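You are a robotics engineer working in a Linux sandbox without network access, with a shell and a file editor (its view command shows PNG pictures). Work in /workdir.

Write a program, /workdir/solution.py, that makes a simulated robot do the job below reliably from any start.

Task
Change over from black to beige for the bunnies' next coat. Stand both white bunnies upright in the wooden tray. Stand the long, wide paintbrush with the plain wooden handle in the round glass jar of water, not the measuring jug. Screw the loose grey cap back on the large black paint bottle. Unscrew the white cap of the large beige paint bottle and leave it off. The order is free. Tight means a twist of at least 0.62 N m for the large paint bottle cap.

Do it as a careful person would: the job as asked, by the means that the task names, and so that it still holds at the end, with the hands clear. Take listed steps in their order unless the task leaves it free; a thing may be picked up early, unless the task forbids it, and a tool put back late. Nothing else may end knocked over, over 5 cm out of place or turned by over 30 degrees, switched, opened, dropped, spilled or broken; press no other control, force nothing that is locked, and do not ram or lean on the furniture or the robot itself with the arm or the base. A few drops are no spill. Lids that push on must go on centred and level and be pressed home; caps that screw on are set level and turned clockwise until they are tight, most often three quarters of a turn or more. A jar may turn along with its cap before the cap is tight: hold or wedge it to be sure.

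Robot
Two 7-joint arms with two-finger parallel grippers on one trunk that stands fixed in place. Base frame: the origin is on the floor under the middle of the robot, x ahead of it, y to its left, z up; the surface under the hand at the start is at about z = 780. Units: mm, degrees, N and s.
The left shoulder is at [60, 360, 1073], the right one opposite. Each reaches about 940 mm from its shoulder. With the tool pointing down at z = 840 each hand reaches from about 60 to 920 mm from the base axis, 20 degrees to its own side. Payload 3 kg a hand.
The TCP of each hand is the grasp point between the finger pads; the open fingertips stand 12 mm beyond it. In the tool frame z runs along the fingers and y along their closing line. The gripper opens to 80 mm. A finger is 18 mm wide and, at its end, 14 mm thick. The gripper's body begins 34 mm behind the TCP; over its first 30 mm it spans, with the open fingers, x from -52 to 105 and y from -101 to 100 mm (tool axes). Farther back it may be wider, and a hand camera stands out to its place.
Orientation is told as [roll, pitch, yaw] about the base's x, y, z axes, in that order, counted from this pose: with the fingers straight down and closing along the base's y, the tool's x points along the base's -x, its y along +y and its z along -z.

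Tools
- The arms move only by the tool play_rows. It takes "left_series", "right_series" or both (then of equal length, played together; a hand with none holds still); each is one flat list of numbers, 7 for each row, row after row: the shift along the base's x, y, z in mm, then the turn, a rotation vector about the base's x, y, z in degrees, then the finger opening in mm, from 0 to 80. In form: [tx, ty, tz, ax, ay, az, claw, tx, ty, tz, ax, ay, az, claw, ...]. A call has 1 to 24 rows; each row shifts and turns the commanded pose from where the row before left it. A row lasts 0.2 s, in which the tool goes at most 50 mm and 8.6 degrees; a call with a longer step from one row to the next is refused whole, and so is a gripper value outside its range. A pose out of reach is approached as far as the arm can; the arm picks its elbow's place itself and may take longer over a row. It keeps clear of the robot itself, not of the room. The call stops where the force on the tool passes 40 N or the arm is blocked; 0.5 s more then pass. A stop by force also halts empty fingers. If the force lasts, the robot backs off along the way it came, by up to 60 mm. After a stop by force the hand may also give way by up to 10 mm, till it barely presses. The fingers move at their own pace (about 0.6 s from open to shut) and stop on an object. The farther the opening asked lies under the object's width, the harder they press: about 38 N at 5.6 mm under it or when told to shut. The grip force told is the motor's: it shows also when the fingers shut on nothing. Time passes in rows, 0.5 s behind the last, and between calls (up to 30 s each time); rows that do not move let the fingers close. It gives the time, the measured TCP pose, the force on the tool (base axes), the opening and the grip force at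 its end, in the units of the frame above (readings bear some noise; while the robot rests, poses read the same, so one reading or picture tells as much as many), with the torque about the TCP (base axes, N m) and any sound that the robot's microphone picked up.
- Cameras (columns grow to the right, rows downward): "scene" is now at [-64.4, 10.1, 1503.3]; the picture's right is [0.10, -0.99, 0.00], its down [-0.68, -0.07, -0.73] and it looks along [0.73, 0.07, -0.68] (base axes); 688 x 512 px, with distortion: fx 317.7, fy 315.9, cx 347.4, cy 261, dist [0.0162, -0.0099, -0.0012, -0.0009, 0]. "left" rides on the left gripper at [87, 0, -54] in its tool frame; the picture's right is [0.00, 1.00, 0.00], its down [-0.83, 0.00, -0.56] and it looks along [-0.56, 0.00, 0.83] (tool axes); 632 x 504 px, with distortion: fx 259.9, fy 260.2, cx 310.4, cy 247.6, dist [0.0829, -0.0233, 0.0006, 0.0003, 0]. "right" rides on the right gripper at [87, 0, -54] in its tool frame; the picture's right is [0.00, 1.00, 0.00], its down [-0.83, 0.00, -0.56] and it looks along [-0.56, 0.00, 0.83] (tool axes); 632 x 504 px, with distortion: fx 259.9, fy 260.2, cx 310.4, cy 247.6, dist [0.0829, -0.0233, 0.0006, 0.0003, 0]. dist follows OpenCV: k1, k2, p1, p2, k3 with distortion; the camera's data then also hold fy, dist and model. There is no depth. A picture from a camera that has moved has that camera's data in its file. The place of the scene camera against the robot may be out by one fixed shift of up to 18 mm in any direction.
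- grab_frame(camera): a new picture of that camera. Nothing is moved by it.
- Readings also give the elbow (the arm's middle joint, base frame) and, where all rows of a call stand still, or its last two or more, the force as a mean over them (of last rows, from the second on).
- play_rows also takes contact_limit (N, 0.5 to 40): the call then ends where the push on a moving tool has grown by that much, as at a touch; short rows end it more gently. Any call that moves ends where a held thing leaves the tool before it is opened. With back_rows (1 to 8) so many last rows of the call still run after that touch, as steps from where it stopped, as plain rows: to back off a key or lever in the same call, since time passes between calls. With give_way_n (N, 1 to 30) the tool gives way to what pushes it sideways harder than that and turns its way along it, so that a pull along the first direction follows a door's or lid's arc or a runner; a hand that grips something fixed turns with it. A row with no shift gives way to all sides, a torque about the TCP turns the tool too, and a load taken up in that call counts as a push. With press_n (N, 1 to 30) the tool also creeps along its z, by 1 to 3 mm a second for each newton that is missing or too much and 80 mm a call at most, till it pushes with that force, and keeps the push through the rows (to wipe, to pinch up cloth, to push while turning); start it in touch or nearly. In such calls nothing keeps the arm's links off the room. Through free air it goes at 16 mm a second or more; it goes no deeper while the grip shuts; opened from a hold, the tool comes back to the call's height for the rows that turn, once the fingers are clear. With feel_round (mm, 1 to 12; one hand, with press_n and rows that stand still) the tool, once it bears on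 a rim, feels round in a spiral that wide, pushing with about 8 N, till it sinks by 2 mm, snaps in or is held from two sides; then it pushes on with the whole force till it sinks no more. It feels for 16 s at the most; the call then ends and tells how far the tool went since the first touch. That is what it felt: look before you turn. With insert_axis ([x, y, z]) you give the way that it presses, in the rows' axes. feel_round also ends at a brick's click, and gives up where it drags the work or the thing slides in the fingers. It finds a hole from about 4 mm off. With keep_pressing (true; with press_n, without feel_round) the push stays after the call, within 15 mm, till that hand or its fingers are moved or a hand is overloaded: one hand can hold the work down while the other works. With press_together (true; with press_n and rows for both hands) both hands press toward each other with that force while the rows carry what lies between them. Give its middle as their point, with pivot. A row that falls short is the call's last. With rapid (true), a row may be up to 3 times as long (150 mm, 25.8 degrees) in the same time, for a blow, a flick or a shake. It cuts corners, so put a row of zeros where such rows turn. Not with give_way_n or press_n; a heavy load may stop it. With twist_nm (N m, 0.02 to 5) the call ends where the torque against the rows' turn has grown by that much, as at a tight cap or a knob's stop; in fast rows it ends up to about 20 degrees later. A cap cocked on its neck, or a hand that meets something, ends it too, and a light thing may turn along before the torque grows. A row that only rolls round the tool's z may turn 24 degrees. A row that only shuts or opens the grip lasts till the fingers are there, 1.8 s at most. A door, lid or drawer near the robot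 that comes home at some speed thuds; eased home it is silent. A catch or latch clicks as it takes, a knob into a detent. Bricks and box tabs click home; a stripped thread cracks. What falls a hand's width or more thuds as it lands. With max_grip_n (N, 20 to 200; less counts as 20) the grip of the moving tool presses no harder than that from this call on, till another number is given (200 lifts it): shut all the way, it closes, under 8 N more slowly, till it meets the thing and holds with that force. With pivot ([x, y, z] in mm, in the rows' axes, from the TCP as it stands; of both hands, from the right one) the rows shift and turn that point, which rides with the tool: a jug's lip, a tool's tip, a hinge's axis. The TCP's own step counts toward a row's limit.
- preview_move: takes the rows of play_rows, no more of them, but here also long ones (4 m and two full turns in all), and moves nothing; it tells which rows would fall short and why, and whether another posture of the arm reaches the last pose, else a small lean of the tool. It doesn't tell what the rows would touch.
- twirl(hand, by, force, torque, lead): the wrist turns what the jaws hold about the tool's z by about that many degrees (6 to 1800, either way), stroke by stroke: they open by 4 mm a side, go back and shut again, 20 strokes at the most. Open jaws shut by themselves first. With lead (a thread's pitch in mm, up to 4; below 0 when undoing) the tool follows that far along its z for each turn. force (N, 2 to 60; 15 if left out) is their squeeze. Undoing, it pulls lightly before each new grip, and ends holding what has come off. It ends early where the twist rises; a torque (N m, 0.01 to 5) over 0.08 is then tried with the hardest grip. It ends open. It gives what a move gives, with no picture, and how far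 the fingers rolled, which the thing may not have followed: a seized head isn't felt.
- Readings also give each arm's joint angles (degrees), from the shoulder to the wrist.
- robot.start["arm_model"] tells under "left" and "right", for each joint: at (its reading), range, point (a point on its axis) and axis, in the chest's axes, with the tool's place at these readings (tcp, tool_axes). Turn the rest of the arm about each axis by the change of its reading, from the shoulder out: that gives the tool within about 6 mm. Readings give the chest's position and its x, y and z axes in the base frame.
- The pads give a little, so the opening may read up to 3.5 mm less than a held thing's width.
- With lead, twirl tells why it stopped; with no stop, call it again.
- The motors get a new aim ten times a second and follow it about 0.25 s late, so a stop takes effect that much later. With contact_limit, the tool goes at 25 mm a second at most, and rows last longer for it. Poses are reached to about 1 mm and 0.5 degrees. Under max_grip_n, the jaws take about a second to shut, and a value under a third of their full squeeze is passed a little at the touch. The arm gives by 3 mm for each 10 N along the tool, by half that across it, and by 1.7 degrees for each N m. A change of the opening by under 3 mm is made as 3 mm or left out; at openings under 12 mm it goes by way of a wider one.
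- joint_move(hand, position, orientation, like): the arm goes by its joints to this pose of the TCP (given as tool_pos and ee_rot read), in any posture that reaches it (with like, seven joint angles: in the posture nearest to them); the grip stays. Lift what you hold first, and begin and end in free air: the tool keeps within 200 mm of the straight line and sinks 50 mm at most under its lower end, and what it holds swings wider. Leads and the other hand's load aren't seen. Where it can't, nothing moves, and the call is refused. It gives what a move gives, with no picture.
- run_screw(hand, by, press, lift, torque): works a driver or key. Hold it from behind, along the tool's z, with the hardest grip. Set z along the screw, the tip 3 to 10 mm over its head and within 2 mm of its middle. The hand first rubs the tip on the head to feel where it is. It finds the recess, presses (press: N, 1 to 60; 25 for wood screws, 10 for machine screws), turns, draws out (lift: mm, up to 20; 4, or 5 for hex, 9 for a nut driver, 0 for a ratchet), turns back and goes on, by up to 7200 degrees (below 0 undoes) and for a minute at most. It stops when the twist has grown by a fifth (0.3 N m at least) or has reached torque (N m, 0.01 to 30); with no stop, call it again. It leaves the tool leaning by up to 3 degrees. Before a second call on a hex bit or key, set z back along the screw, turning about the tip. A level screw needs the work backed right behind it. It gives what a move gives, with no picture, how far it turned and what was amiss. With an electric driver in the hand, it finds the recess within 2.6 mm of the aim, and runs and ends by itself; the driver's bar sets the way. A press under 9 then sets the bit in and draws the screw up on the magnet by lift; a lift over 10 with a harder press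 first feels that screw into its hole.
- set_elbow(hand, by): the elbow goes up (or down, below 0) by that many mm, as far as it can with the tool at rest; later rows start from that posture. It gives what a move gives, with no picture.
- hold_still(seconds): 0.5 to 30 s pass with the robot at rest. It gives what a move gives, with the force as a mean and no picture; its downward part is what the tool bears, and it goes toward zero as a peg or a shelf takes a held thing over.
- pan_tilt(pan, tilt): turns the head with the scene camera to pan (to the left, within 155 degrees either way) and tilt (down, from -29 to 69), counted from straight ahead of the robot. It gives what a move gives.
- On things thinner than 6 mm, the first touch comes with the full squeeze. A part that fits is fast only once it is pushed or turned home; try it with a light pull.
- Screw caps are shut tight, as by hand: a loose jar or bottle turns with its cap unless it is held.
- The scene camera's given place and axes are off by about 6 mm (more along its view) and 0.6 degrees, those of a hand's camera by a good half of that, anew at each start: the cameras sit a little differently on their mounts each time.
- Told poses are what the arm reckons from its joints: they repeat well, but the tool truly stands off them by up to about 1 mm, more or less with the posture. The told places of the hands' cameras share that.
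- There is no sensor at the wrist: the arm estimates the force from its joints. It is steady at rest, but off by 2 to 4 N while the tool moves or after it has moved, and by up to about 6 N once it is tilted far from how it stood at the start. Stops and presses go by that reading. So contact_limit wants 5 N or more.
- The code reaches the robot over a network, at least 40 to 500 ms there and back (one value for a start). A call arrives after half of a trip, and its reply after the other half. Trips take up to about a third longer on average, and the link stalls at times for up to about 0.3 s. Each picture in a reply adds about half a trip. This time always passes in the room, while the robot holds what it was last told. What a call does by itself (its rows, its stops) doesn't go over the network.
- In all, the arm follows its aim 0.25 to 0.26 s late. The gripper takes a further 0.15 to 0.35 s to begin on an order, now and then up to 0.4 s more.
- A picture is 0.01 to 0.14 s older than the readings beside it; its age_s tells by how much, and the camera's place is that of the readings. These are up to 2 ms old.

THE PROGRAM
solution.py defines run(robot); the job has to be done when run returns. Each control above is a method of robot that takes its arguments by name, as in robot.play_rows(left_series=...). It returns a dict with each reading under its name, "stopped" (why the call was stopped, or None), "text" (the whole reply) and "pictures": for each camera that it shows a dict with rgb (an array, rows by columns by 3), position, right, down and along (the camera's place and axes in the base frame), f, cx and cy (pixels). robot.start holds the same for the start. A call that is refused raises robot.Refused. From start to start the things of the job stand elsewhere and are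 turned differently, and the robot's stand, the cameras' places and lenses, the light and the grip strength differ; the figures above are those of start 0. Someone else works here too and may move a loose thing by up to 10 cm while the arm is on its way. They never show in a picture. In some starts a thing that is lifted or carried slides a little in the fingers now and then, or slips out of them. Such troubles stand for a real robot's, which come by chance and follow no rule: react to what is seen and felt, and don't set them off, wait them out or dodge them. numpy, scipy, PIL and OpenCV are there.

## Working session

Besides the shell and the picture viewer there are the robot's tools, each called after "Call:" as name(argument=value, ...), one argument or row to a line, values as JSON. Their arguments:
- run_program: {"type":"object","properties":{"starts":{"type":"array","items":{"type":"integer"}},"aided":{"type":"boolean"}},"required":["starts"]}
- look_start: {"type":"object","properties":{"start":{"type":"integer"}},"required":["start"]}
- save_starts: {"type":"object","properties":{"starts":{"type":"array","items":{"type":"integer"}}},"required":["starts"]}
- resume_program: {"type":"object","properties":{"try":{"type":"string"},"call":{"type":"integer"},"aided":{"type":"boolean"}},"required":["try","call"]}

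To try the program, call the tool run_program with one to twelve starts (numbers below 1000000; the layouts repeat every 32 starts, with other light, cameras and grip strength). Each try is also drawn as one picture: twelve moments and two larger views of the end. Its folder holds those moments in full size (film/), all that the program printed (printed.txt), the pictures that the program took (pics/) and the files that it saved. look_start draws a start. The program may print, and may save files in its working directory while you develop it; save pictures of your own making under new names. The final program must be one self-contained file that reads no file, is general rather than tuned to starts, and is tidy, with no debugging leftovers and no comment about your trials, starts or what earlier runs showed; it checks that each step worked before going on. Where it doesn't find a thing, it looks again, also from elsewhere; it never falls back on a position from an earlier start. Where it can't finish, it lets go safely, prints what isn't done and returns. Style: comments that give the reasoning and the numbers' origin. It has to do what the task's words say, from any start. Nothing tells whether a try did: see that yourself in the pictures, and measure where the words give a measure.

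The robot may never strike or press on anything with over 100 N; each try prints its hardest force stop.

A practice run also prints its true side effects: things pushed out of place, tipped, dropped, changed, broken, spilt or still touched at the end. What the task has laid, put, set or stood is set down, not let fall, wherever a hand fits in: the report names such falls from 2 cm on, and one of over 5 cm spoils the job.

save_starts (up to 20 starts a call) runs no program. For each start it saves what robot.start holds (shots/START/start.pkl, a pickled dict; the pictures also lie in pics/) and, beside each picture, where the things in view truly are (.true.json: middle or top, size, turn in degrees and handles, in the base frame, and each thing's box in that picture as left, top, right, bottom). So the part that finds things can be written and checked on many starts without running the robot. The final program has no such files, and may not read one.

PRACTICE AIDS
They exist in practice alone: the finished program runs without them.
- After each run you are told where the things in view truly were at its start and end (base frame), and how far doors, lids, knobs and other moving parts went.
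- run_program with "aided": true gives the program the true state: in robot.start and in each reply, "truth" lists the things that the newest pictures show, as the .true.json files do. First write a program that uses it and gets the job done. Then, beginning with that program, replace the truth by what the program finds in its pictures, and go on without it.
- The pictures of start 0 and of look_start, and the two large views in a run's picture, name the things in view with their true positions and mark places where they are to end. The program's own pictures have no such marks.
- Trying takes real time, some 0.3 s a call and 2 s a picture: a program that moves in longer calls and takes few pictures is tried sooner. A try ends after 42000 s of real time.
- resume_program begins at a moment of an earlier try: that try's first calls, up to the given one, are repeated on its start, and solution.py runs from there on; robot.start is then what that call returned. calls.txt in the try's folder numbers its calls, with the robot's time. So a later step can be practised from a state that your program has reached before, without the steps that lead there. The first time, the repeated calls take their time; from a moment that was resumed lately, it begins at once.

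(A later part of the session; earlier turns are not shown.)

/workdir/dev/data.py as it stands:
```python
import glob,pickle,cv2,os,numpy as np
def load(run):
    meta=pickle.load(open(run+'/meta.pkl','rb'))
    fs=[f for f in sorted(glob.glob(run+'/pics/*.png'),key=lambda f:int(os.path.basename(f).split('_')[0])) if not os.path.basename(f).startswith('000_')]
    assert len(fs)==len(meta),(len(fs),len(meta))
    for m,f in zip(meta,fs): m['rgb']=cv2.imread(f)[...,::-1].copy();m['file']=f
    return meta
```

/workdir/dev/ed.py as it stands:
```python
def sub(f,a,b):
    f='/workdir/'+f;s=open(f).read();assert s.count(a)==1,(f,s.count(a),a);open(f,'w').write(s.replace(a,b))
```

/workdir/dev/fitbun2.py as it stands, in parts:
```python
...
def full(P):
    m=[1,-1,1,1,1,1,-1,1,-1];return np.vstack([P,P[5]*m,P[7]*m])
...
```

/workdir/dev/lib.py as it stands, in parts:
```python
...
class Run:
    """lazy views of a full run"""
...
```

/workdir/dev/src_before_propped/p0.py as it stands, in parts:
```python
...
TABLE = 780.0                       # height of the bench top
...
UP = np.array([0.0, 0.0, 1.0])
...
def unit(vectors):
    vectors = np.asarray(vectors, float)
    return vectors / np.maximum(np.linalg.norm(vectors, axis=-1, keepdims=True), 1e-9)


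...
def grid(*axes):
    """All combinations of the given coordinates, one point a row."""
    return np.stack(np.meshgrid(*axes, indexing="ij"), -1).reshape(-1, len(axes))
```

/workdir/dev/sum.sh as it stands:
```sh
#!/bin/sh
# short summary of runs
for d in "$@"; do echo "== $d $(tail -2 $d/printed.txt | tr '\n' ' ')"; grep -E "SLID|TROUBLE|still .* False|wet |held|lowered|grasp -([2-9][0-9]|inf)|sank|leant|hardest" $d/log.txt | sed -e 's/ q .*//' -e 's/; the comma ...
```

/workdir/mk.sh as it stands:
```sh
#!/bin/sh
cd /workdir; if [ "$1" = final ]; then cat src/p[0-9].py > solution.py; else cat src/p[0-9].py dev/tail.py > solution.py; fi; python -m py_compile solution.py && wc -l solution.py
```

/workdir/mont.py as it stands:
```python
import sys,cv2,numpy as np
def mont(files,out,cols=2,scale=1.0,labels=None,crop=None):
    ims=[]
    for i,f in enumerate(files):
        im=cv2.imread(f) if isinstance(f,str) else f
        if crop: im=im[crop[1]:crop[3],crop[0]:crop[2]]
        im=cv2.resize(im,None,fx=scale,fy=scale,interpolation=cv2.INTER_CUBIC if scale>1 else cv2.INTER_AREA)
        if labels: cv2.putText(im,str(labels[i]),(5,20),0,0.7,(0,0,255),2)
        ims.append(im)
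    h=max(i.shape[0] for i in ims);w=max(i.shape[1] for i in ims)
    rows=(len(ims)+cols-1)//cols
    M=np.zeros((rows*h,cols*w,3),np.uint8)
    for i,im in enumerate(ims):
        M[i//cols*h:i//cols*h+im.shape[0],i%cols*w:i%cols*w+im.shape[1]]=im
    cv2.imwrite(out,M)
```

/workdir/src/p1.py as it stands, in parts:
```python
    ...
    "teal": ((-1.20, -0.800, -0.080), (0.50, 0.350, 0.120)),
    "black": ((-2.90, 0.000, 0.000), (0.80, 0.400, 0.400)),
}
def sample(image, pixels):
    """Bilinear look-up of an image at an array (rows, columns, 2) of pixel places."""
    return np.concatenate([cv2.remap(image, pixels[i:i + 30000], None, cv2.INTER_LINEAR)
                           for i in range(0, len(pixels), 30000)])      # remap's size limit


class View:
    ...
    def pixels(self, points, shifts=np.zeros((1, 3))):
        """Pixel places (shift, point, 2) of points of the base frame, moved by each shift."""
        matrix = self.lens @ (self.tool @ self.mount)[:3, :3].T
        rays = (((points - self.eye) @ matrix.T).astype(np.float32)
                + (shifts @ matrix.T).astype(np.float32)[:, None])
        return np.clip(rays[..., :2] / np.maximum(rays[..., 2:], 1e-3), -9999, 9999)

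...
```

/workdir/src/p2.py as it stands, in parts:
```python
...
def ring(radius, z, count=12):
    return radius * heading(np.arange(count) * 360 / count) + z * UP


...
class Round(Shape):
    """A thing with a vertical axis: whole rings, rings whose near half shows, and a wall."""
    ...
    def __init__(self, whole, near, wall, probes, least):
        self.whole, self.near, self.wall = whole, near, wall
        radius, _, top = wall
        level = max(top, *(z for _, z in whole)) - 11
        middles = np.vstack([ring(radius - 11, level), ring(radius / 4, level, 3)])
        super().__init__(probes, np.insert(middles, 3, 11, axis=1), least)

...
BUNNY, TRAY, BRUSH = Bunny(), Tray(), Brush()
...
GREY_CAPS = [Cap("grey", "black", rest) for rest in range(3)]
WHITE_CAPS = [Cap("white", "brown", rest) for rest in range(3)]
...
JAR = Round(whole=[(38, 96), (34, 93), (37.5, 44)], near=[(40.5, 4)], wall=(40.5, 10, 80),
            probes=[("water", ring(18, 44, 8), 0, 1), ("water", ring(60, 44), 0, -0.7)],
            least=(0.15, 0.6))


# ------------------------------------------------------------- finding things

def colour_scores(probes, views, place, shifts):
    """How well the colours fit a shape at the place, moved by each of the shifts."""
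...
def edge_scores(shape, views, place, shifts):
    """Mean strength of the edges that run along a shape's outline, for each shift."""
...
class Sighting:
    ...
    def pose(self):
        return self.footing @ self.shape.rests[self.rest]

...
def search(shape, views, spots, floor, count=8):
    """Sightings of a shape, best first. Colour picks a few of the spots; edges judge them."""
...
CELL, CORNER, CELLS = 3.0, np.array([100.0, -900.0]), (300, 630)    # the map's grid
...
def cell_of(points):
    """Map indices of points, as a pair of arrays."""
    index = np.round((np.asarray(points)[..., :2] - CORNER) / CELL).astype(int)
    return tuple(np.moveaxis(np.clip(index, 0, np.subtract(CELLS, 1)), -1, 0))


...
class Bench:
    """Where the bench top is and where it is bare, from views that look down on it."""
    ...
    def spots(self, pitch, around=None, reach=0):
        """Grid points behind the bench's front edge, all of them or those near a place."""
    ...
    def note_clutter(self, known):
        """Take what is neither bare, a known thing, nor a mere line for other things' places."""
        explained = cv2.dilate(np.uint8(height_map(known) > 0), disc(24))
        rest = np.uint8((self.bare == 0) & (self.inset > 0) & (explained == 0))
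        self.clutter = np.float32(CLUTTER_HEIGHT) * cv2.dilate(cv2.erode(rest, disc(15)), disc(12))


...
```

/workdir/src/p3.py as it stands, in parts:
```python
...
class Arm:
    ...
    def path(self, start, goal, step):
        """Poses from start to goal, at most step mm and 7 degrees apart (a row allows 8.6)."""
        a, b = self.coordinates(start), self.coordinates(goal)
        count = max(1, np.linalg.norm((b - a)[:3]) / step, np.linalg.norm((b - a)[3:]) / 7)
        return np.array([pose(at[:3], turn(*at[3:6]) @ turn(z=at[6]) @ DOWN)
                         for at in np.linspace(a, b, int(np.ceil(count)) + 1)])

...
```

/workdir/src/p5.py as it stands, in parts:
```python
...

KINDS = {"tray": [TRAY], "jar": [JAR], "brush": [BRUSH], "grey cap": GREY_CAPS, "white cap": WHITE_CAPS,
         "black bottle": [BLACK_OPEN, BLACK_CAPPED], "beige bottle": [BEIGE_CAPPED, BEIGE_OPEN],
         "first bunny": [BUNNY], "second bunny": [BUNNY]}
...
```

```bash
cd /workdir/dev; cat > clut.py <<'E'
from lib import *
ims=[]
for run in sys.argv[1:]:
    R=Run(run);V=R[0:8];B=Bench(V);B.note_clutter([])
    pts=np.c_[CORNER+CELL*grid(*map(range,CELLS)),np.full(np.prod(CELLS),TABLE)]
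    im=np.zeros((*CELLS,3),np.uint8)
    for v in(V[1],V[5],V[0],V[4],V[2],V[6]):
        px=v.pixels(pts).reshape(*CELLS,2);m=(sample(v.clear,px)>.9)&(im.sum(2)==0);im[m]=sample(v.rgb,px)[m][:,::-1]
    for m,c in((B.clutter>0,(0,0,255)),(B.bare>0,(255,0,0))): cv2.drawContours(im,cv2.findContours(np.uint8(m),cv2.RETR_LIST,1)[0],-1,c,1)
    for t in {t['name']+str(t['centre']):t for v in V for t in v.truth if 'centre' in t}.values():
        if 'banding wheel plate' in t['name']:
            print(t['centre'],t['size']);r,c=cell_of(t['centre']);cv2.circle(im,(int(c),int(r)),int(t['size'][0]/2/CELL),(0,255,0))
    ims.append(cv2.resize(im[::-1,::-1],None,fx=2,fy=2))
cv2.imwrite('/tmp/a.png',np.vstack(ims))
E
python clut.py 040_start188 040_start184
```

```text
Traceback (most recent call last):
  File "/workdir/dev/clut.py", line 12, in <module>
    print(t['centre'],t['size']);r,c=cell_of(t['centre']);cv2.circle(im,(int(c),int(r)),int(t['size'][0]/2/CELL),(0,255,0))
                      ~^^^^^^^^
KeyError: 'size'
```

View /tmp/a.png

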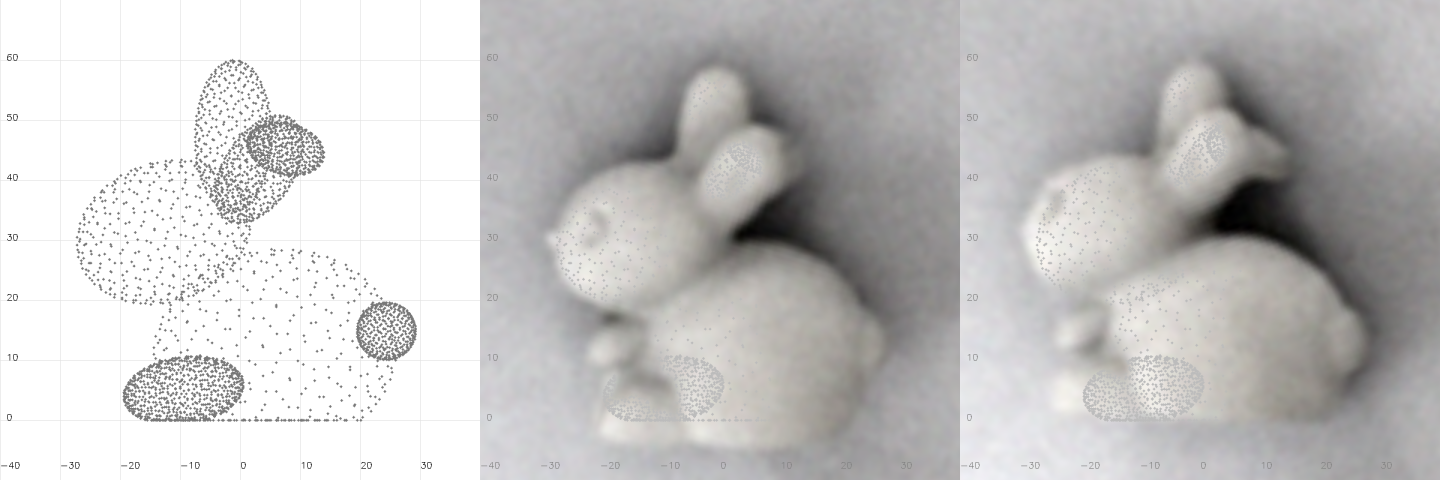

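```bash
cd /workdir/dev; sed -i "s/print(t\['centre'\],t\['size'\]);/print({k:t[k] for k in t if k!='box'});/; s/int(t\['size'\]\[0\]\/2\/CELL)/int(90\/CELL)/" clut.py; python clut.py 040_start188 040_start184
```

```text
{'name': 'banding wheel plate', 'centre': [600.0, 495.0, 820.0], 'handles': [[525.0, 495.0, 820.0]], 'moves': 'turns', 'axis': [0.0, 0.0, 1.0], 'pivot': [600.0, 495.0, 820.0], 'now': 0.0, 'shut_open': [0.0, 360.0]}
{'name': 'banding wheel plate', 'centre': [750.0, 445.0, 820.0], 'handles': [[675.0, 445.0, 820.0]], 'moves': 'turns', 'axis': [0.0, 0.0, 1.0], 'pivot': [750.0, 445.0, 820.0], 'now': 0.0, 'shut_open': [0.0, 360.0]}
```

View /tmp/a.png

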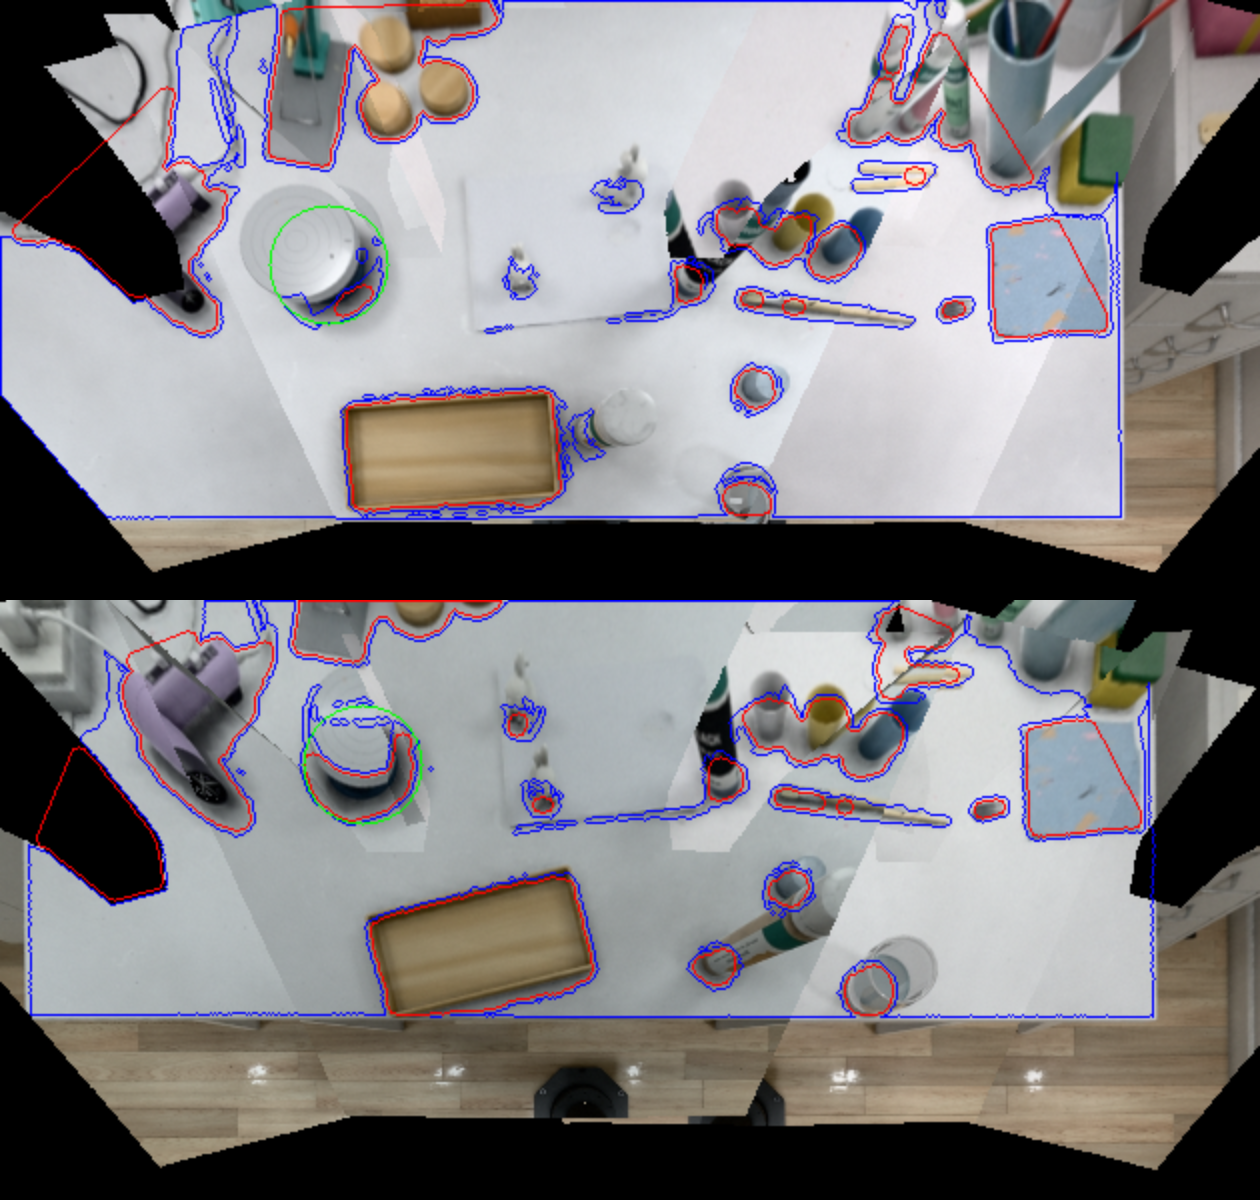

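```bash
cd /workdir/dev; cat > t.py <<'E'
from lib import *
ims=[]
for run,c in(('040_start188',[600,495,780]),('040_start184',[750,445,780])):
    R=Run(run);V=R[0:8];res=[]
    for r in(72,75,78):
        for z in range(30,56,2):
            sh=Round([(r,z)],[],(r,z-2,z),[],(0,0));res.append((round(float(edge_scores(sh,V,pose(c),np.zeros((1,3)))[0]),2),r,z))
    print(sorted(res)[::-1][:5])
    row=[]
    for v in V[:3]:
        u=v.pixels(np.array([c])+20*UP)[0,0];row.append(cv2.resize(cv2.getRectSubPix(v.rgb[...,::-1].copy(),(200,160),tuple(map(float,u))),None,fx=2,fy=2))
        t=unit((v.eye-c)*[1,1,0]);print([ (b,z,sample(v.tints,v.pixels(np.array([c+b*t+z*UP])))[0,0].round(2).tolist()) for b,z in((0,46),(35,12),(50,10),(55,4),(65,0))])
    ims.append(np.hstack(row))
cv2.imwrite('/tmp/a.png',np.vstack(ims))
E
python t.py | sed -e 's/\(\.[0-9][0-9]\)[0-9]*/\1/g'
```

```text
[(0.94, 75, 44), (0.93, 75, 42), (0.8, 78, 38), (0.79, 75, 40), (0.73, 78, 40)]
[(0, 46, [-0.12, -0.0, 0.0]), (35, 12, [-0.17, -0.00, 0.00]), (50, 10, [-0.15, -0.00, 0.0]), (55, 4, [-0.55, -0.00, 0.00]), (65, 0, [-0.88, -0.00, 0.00])]
[(0, 46, [-0.07, -0.0, 0.0]), (35, 12, [0.10, 0.0, 0.0]), (50, 10, [-1.08, -0.09, 0.09]), (55, 4, [-1.98, -0.70, 0.34]), (65, 0, [-0.86, -0.00, 0.0])]
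[(0, 46, [-0.10, -0.0, 0.0]), (35, 12, [-0.11, -0.00, 0.0]), (50, 10, [-0.40, -0.00, 0.00]), (55, 4, [-1.60, -0.41, 0.23]), (65, 0, [-0.68, 0.0, 0.00])]
[(1.09, 75, 48), (0.8, 75, 50), (0.77, 72, 34), (0.75, 75, 36), (0.73, 75, 38)]
[(0, 46, [0.05, -0.00, 0.00]), (35, 12, [-0.31, -0.00, 0.0]), (50, 10, [-2.5, -0.46, 0.37]), (55, 4, [-1.65, -0.20, 0.14]), (65, 0, [-0.68, -0.00, 0.00])]
[(0, 46, [-0.21, -0.01, 0.00]), (35, 12, [-2.16, -0.05, -0.05]), (50, 10, [-2.45, 0.11, -0.23]), (55, 4, [-2.51, 0.10, -0.21]), (65, 0, [-2.49, 0.15, -0.18])]
[(0, 46, [0.07, -0.0, -0.0]), (35, 12, [0.17, 0.0, -0.00]), (50, 10, [-0.58, -0.03, 0.02]), (55, 4, [-1.59, -0.28, 0.17]), (65, 0, [-0.70, -0.0, 0.00])]
```

View /tmp/a.png

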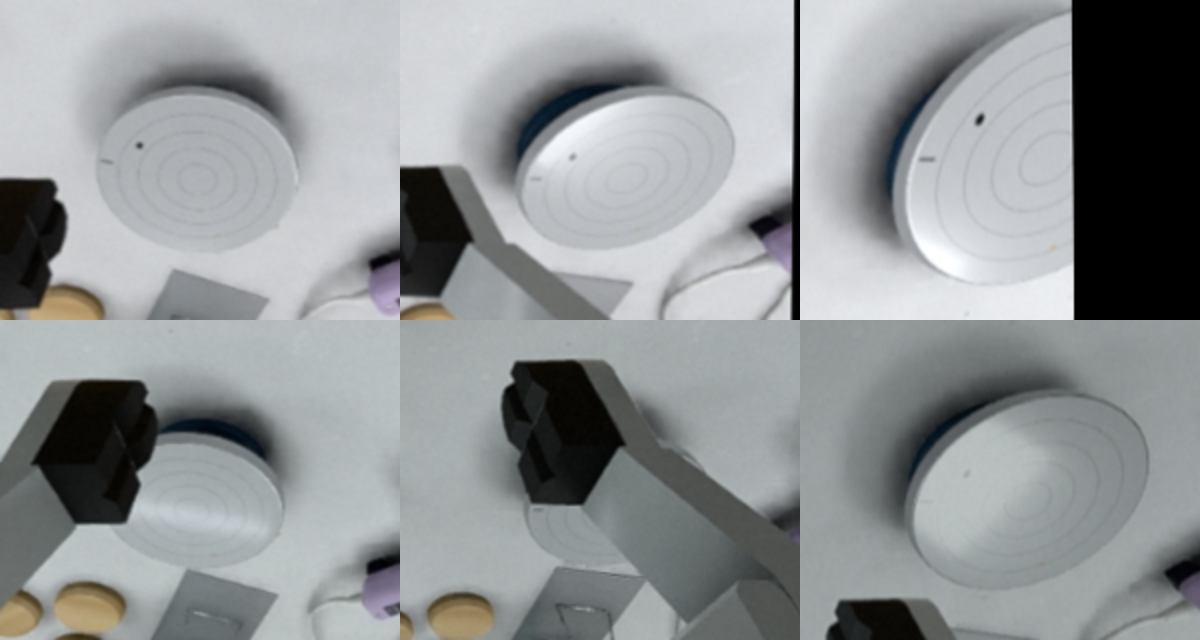

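```bash
cd /workdir && python - <<'E'
import sys; sys.path.insert(0,'dev')
from ed import sub
sub('src/p1.py','''    "black": ((-2.90''','''    "navy": ((-1.80, -0.400, 0.230), (0.60, 0.250, 0.130)),
    "black": ((-2.90''')
sub('src/p2.py','ring(radius - 11, level), ring(radius / 4, level, 3)','ring(radius - 11, level, 18), ring(radius / 2.5, level, 6)')
sub('src/p2.py','''            least=(0.15, 0.6))
''','''            least=(0.15, 0.6))
# The banding wheel is only in the way, but its plate is too pale to show up as clutter.
WHEEL = Round(whole=[(75, 45)], near=[(75, 36)], wall=(75, 36, 45),
              probes=[("white", ring(40, 45), 0, 0.3), ("navy", [4 * UP], 55, 1), ("shade", [0 * UP], 72, 0.3)],
              least=(0.3, 0.55))
''')
sub('src/p5.py','''KINDS = {"tray": [TRAY], "jar": [JAR], "brush": [BRUSH], "grey cap": GREY_CAPS, "white cap": WHITE_CAPS,
''','''KINDS = {"tray": [TRAY], "jar": [JAR], "brush": [BRUSH], "wheel": [WHEEL],
         "grey cap": GREY_CAPS, "white cap": WHITE_CAPS,
''')
E
cd dev; cat > t.py <<'E'
from lib import *
for run in sorted(glob.glob('/workdir/runs/03[0168]_*')):
    R=Run(run);V=R[0:8];B=Bench(V);t=[t['centre'] for m in R.meta for t in m['truth'] or [] if t['name']=='banding wheel plate'][0]
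    f=search(WHEEL,V,B.spots(5),lambda s:np.full(len(s),TABLE))
    print(run[-3:],*['%.0f c%.2f e%.2f'%(np.linalg.norm(s.spot[:2]-t[:2]),s.colour,s.edges) for s in f[:2]],end=' | ')
E
python t.py
```

```text
136 2 c0.67 e0.95 843 c0.57 e0.15 | 138 3 c1.07 e1.11 638 c0.68 e0.00 | 142 1 c1.30 e1.05 792 c0.63 e0.16 | 148 1 c1.21 e1.08 295 c0.24 e0.46 | 149 4 c1.08 e1.18 1225 c0.70 e0.41 | 151 2 c0.87 e1.16 1249 c0.83 e0.00 | 155 1 c1.32 e1.05 35 c0.84 e0.18 | 157 2 c0.95 e1.11 1141 c0.49 e0.25 | 164 2 c1.31 e1.01 789 c0.50 e0.15 | 165 1 c0.79 e1.16 406 c0.29 e0.38 | 168 1 c1.25 e1.18 31 c0.80 e0.25 | 170 3 c0.95 e1.05 306 c0.25 e0.47 | 174 1 c1.30 e1.25 792 c0.56 e0.21 | 177 6 c0.88 e1.00 786 c0.68 e0.11 | 192 2 c0.78 e1.12 1168 c0.48 e0.13 | 197 2 c0.90 e1.09 1081 c0.54 e0.15 | 200 3 c1.20 e1.06 31 c0.86 e0.18 | 229 2 c0.93 e1.08 1083 c0.58 e0.27 | 167 5 c1.05 e1.15 33 c0.88 e0.28 | 171 7 c1.10 e0.95 287 c0.22 e0.55 | 172 3 c0.73 e1.12 851 c0.41 e0.13 | 173 1 c1.14 e1.07 316 c0.26 e0.38 | 175 0 c1.28 e1.14 298 c0.24 e0.45 | 176 0 c1.10 e1.11 35 c0.78 e0.31 | 178 2 c0.78 e1.01 1097 c0.53 e0.26 | 179 3 c1.15 e1.11 794 c0.56 e0.17 | 261 4 c1.13 e1.00 267 c0.28 e0.38 | 293 2 c0.99 e1.22 1080 c0.65 e0.19 | 180 1 c1.29 e1.16 30 c0.79 e0.19 | 181 2 c1.07 e1.09 29 c0.94 e0.15 | 182 4 c1.29 e1.13 29 c0.79 e0.23 | 183 2 c0.84 e0.94 255 c0.31 e0.29 | 184 3 c0.89 e0.98 30 c0.69 e0.30 | 185 2 c0.84 e1.13 38 c0.93 e0.14 | 186 2 c1.06 e1.09 264 c0.70 e0.18 | 187 5 c1.24 e0.93 794 c0.62 e0.16 | 
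```

```bash
cd /workdir && sed -i 's/|held|lowered|grasp/|  goal|grasp/; s/|wet |/|wet False|/' dev/sum.sh && ./mk.sh
```

```text
1859 solution.py
```

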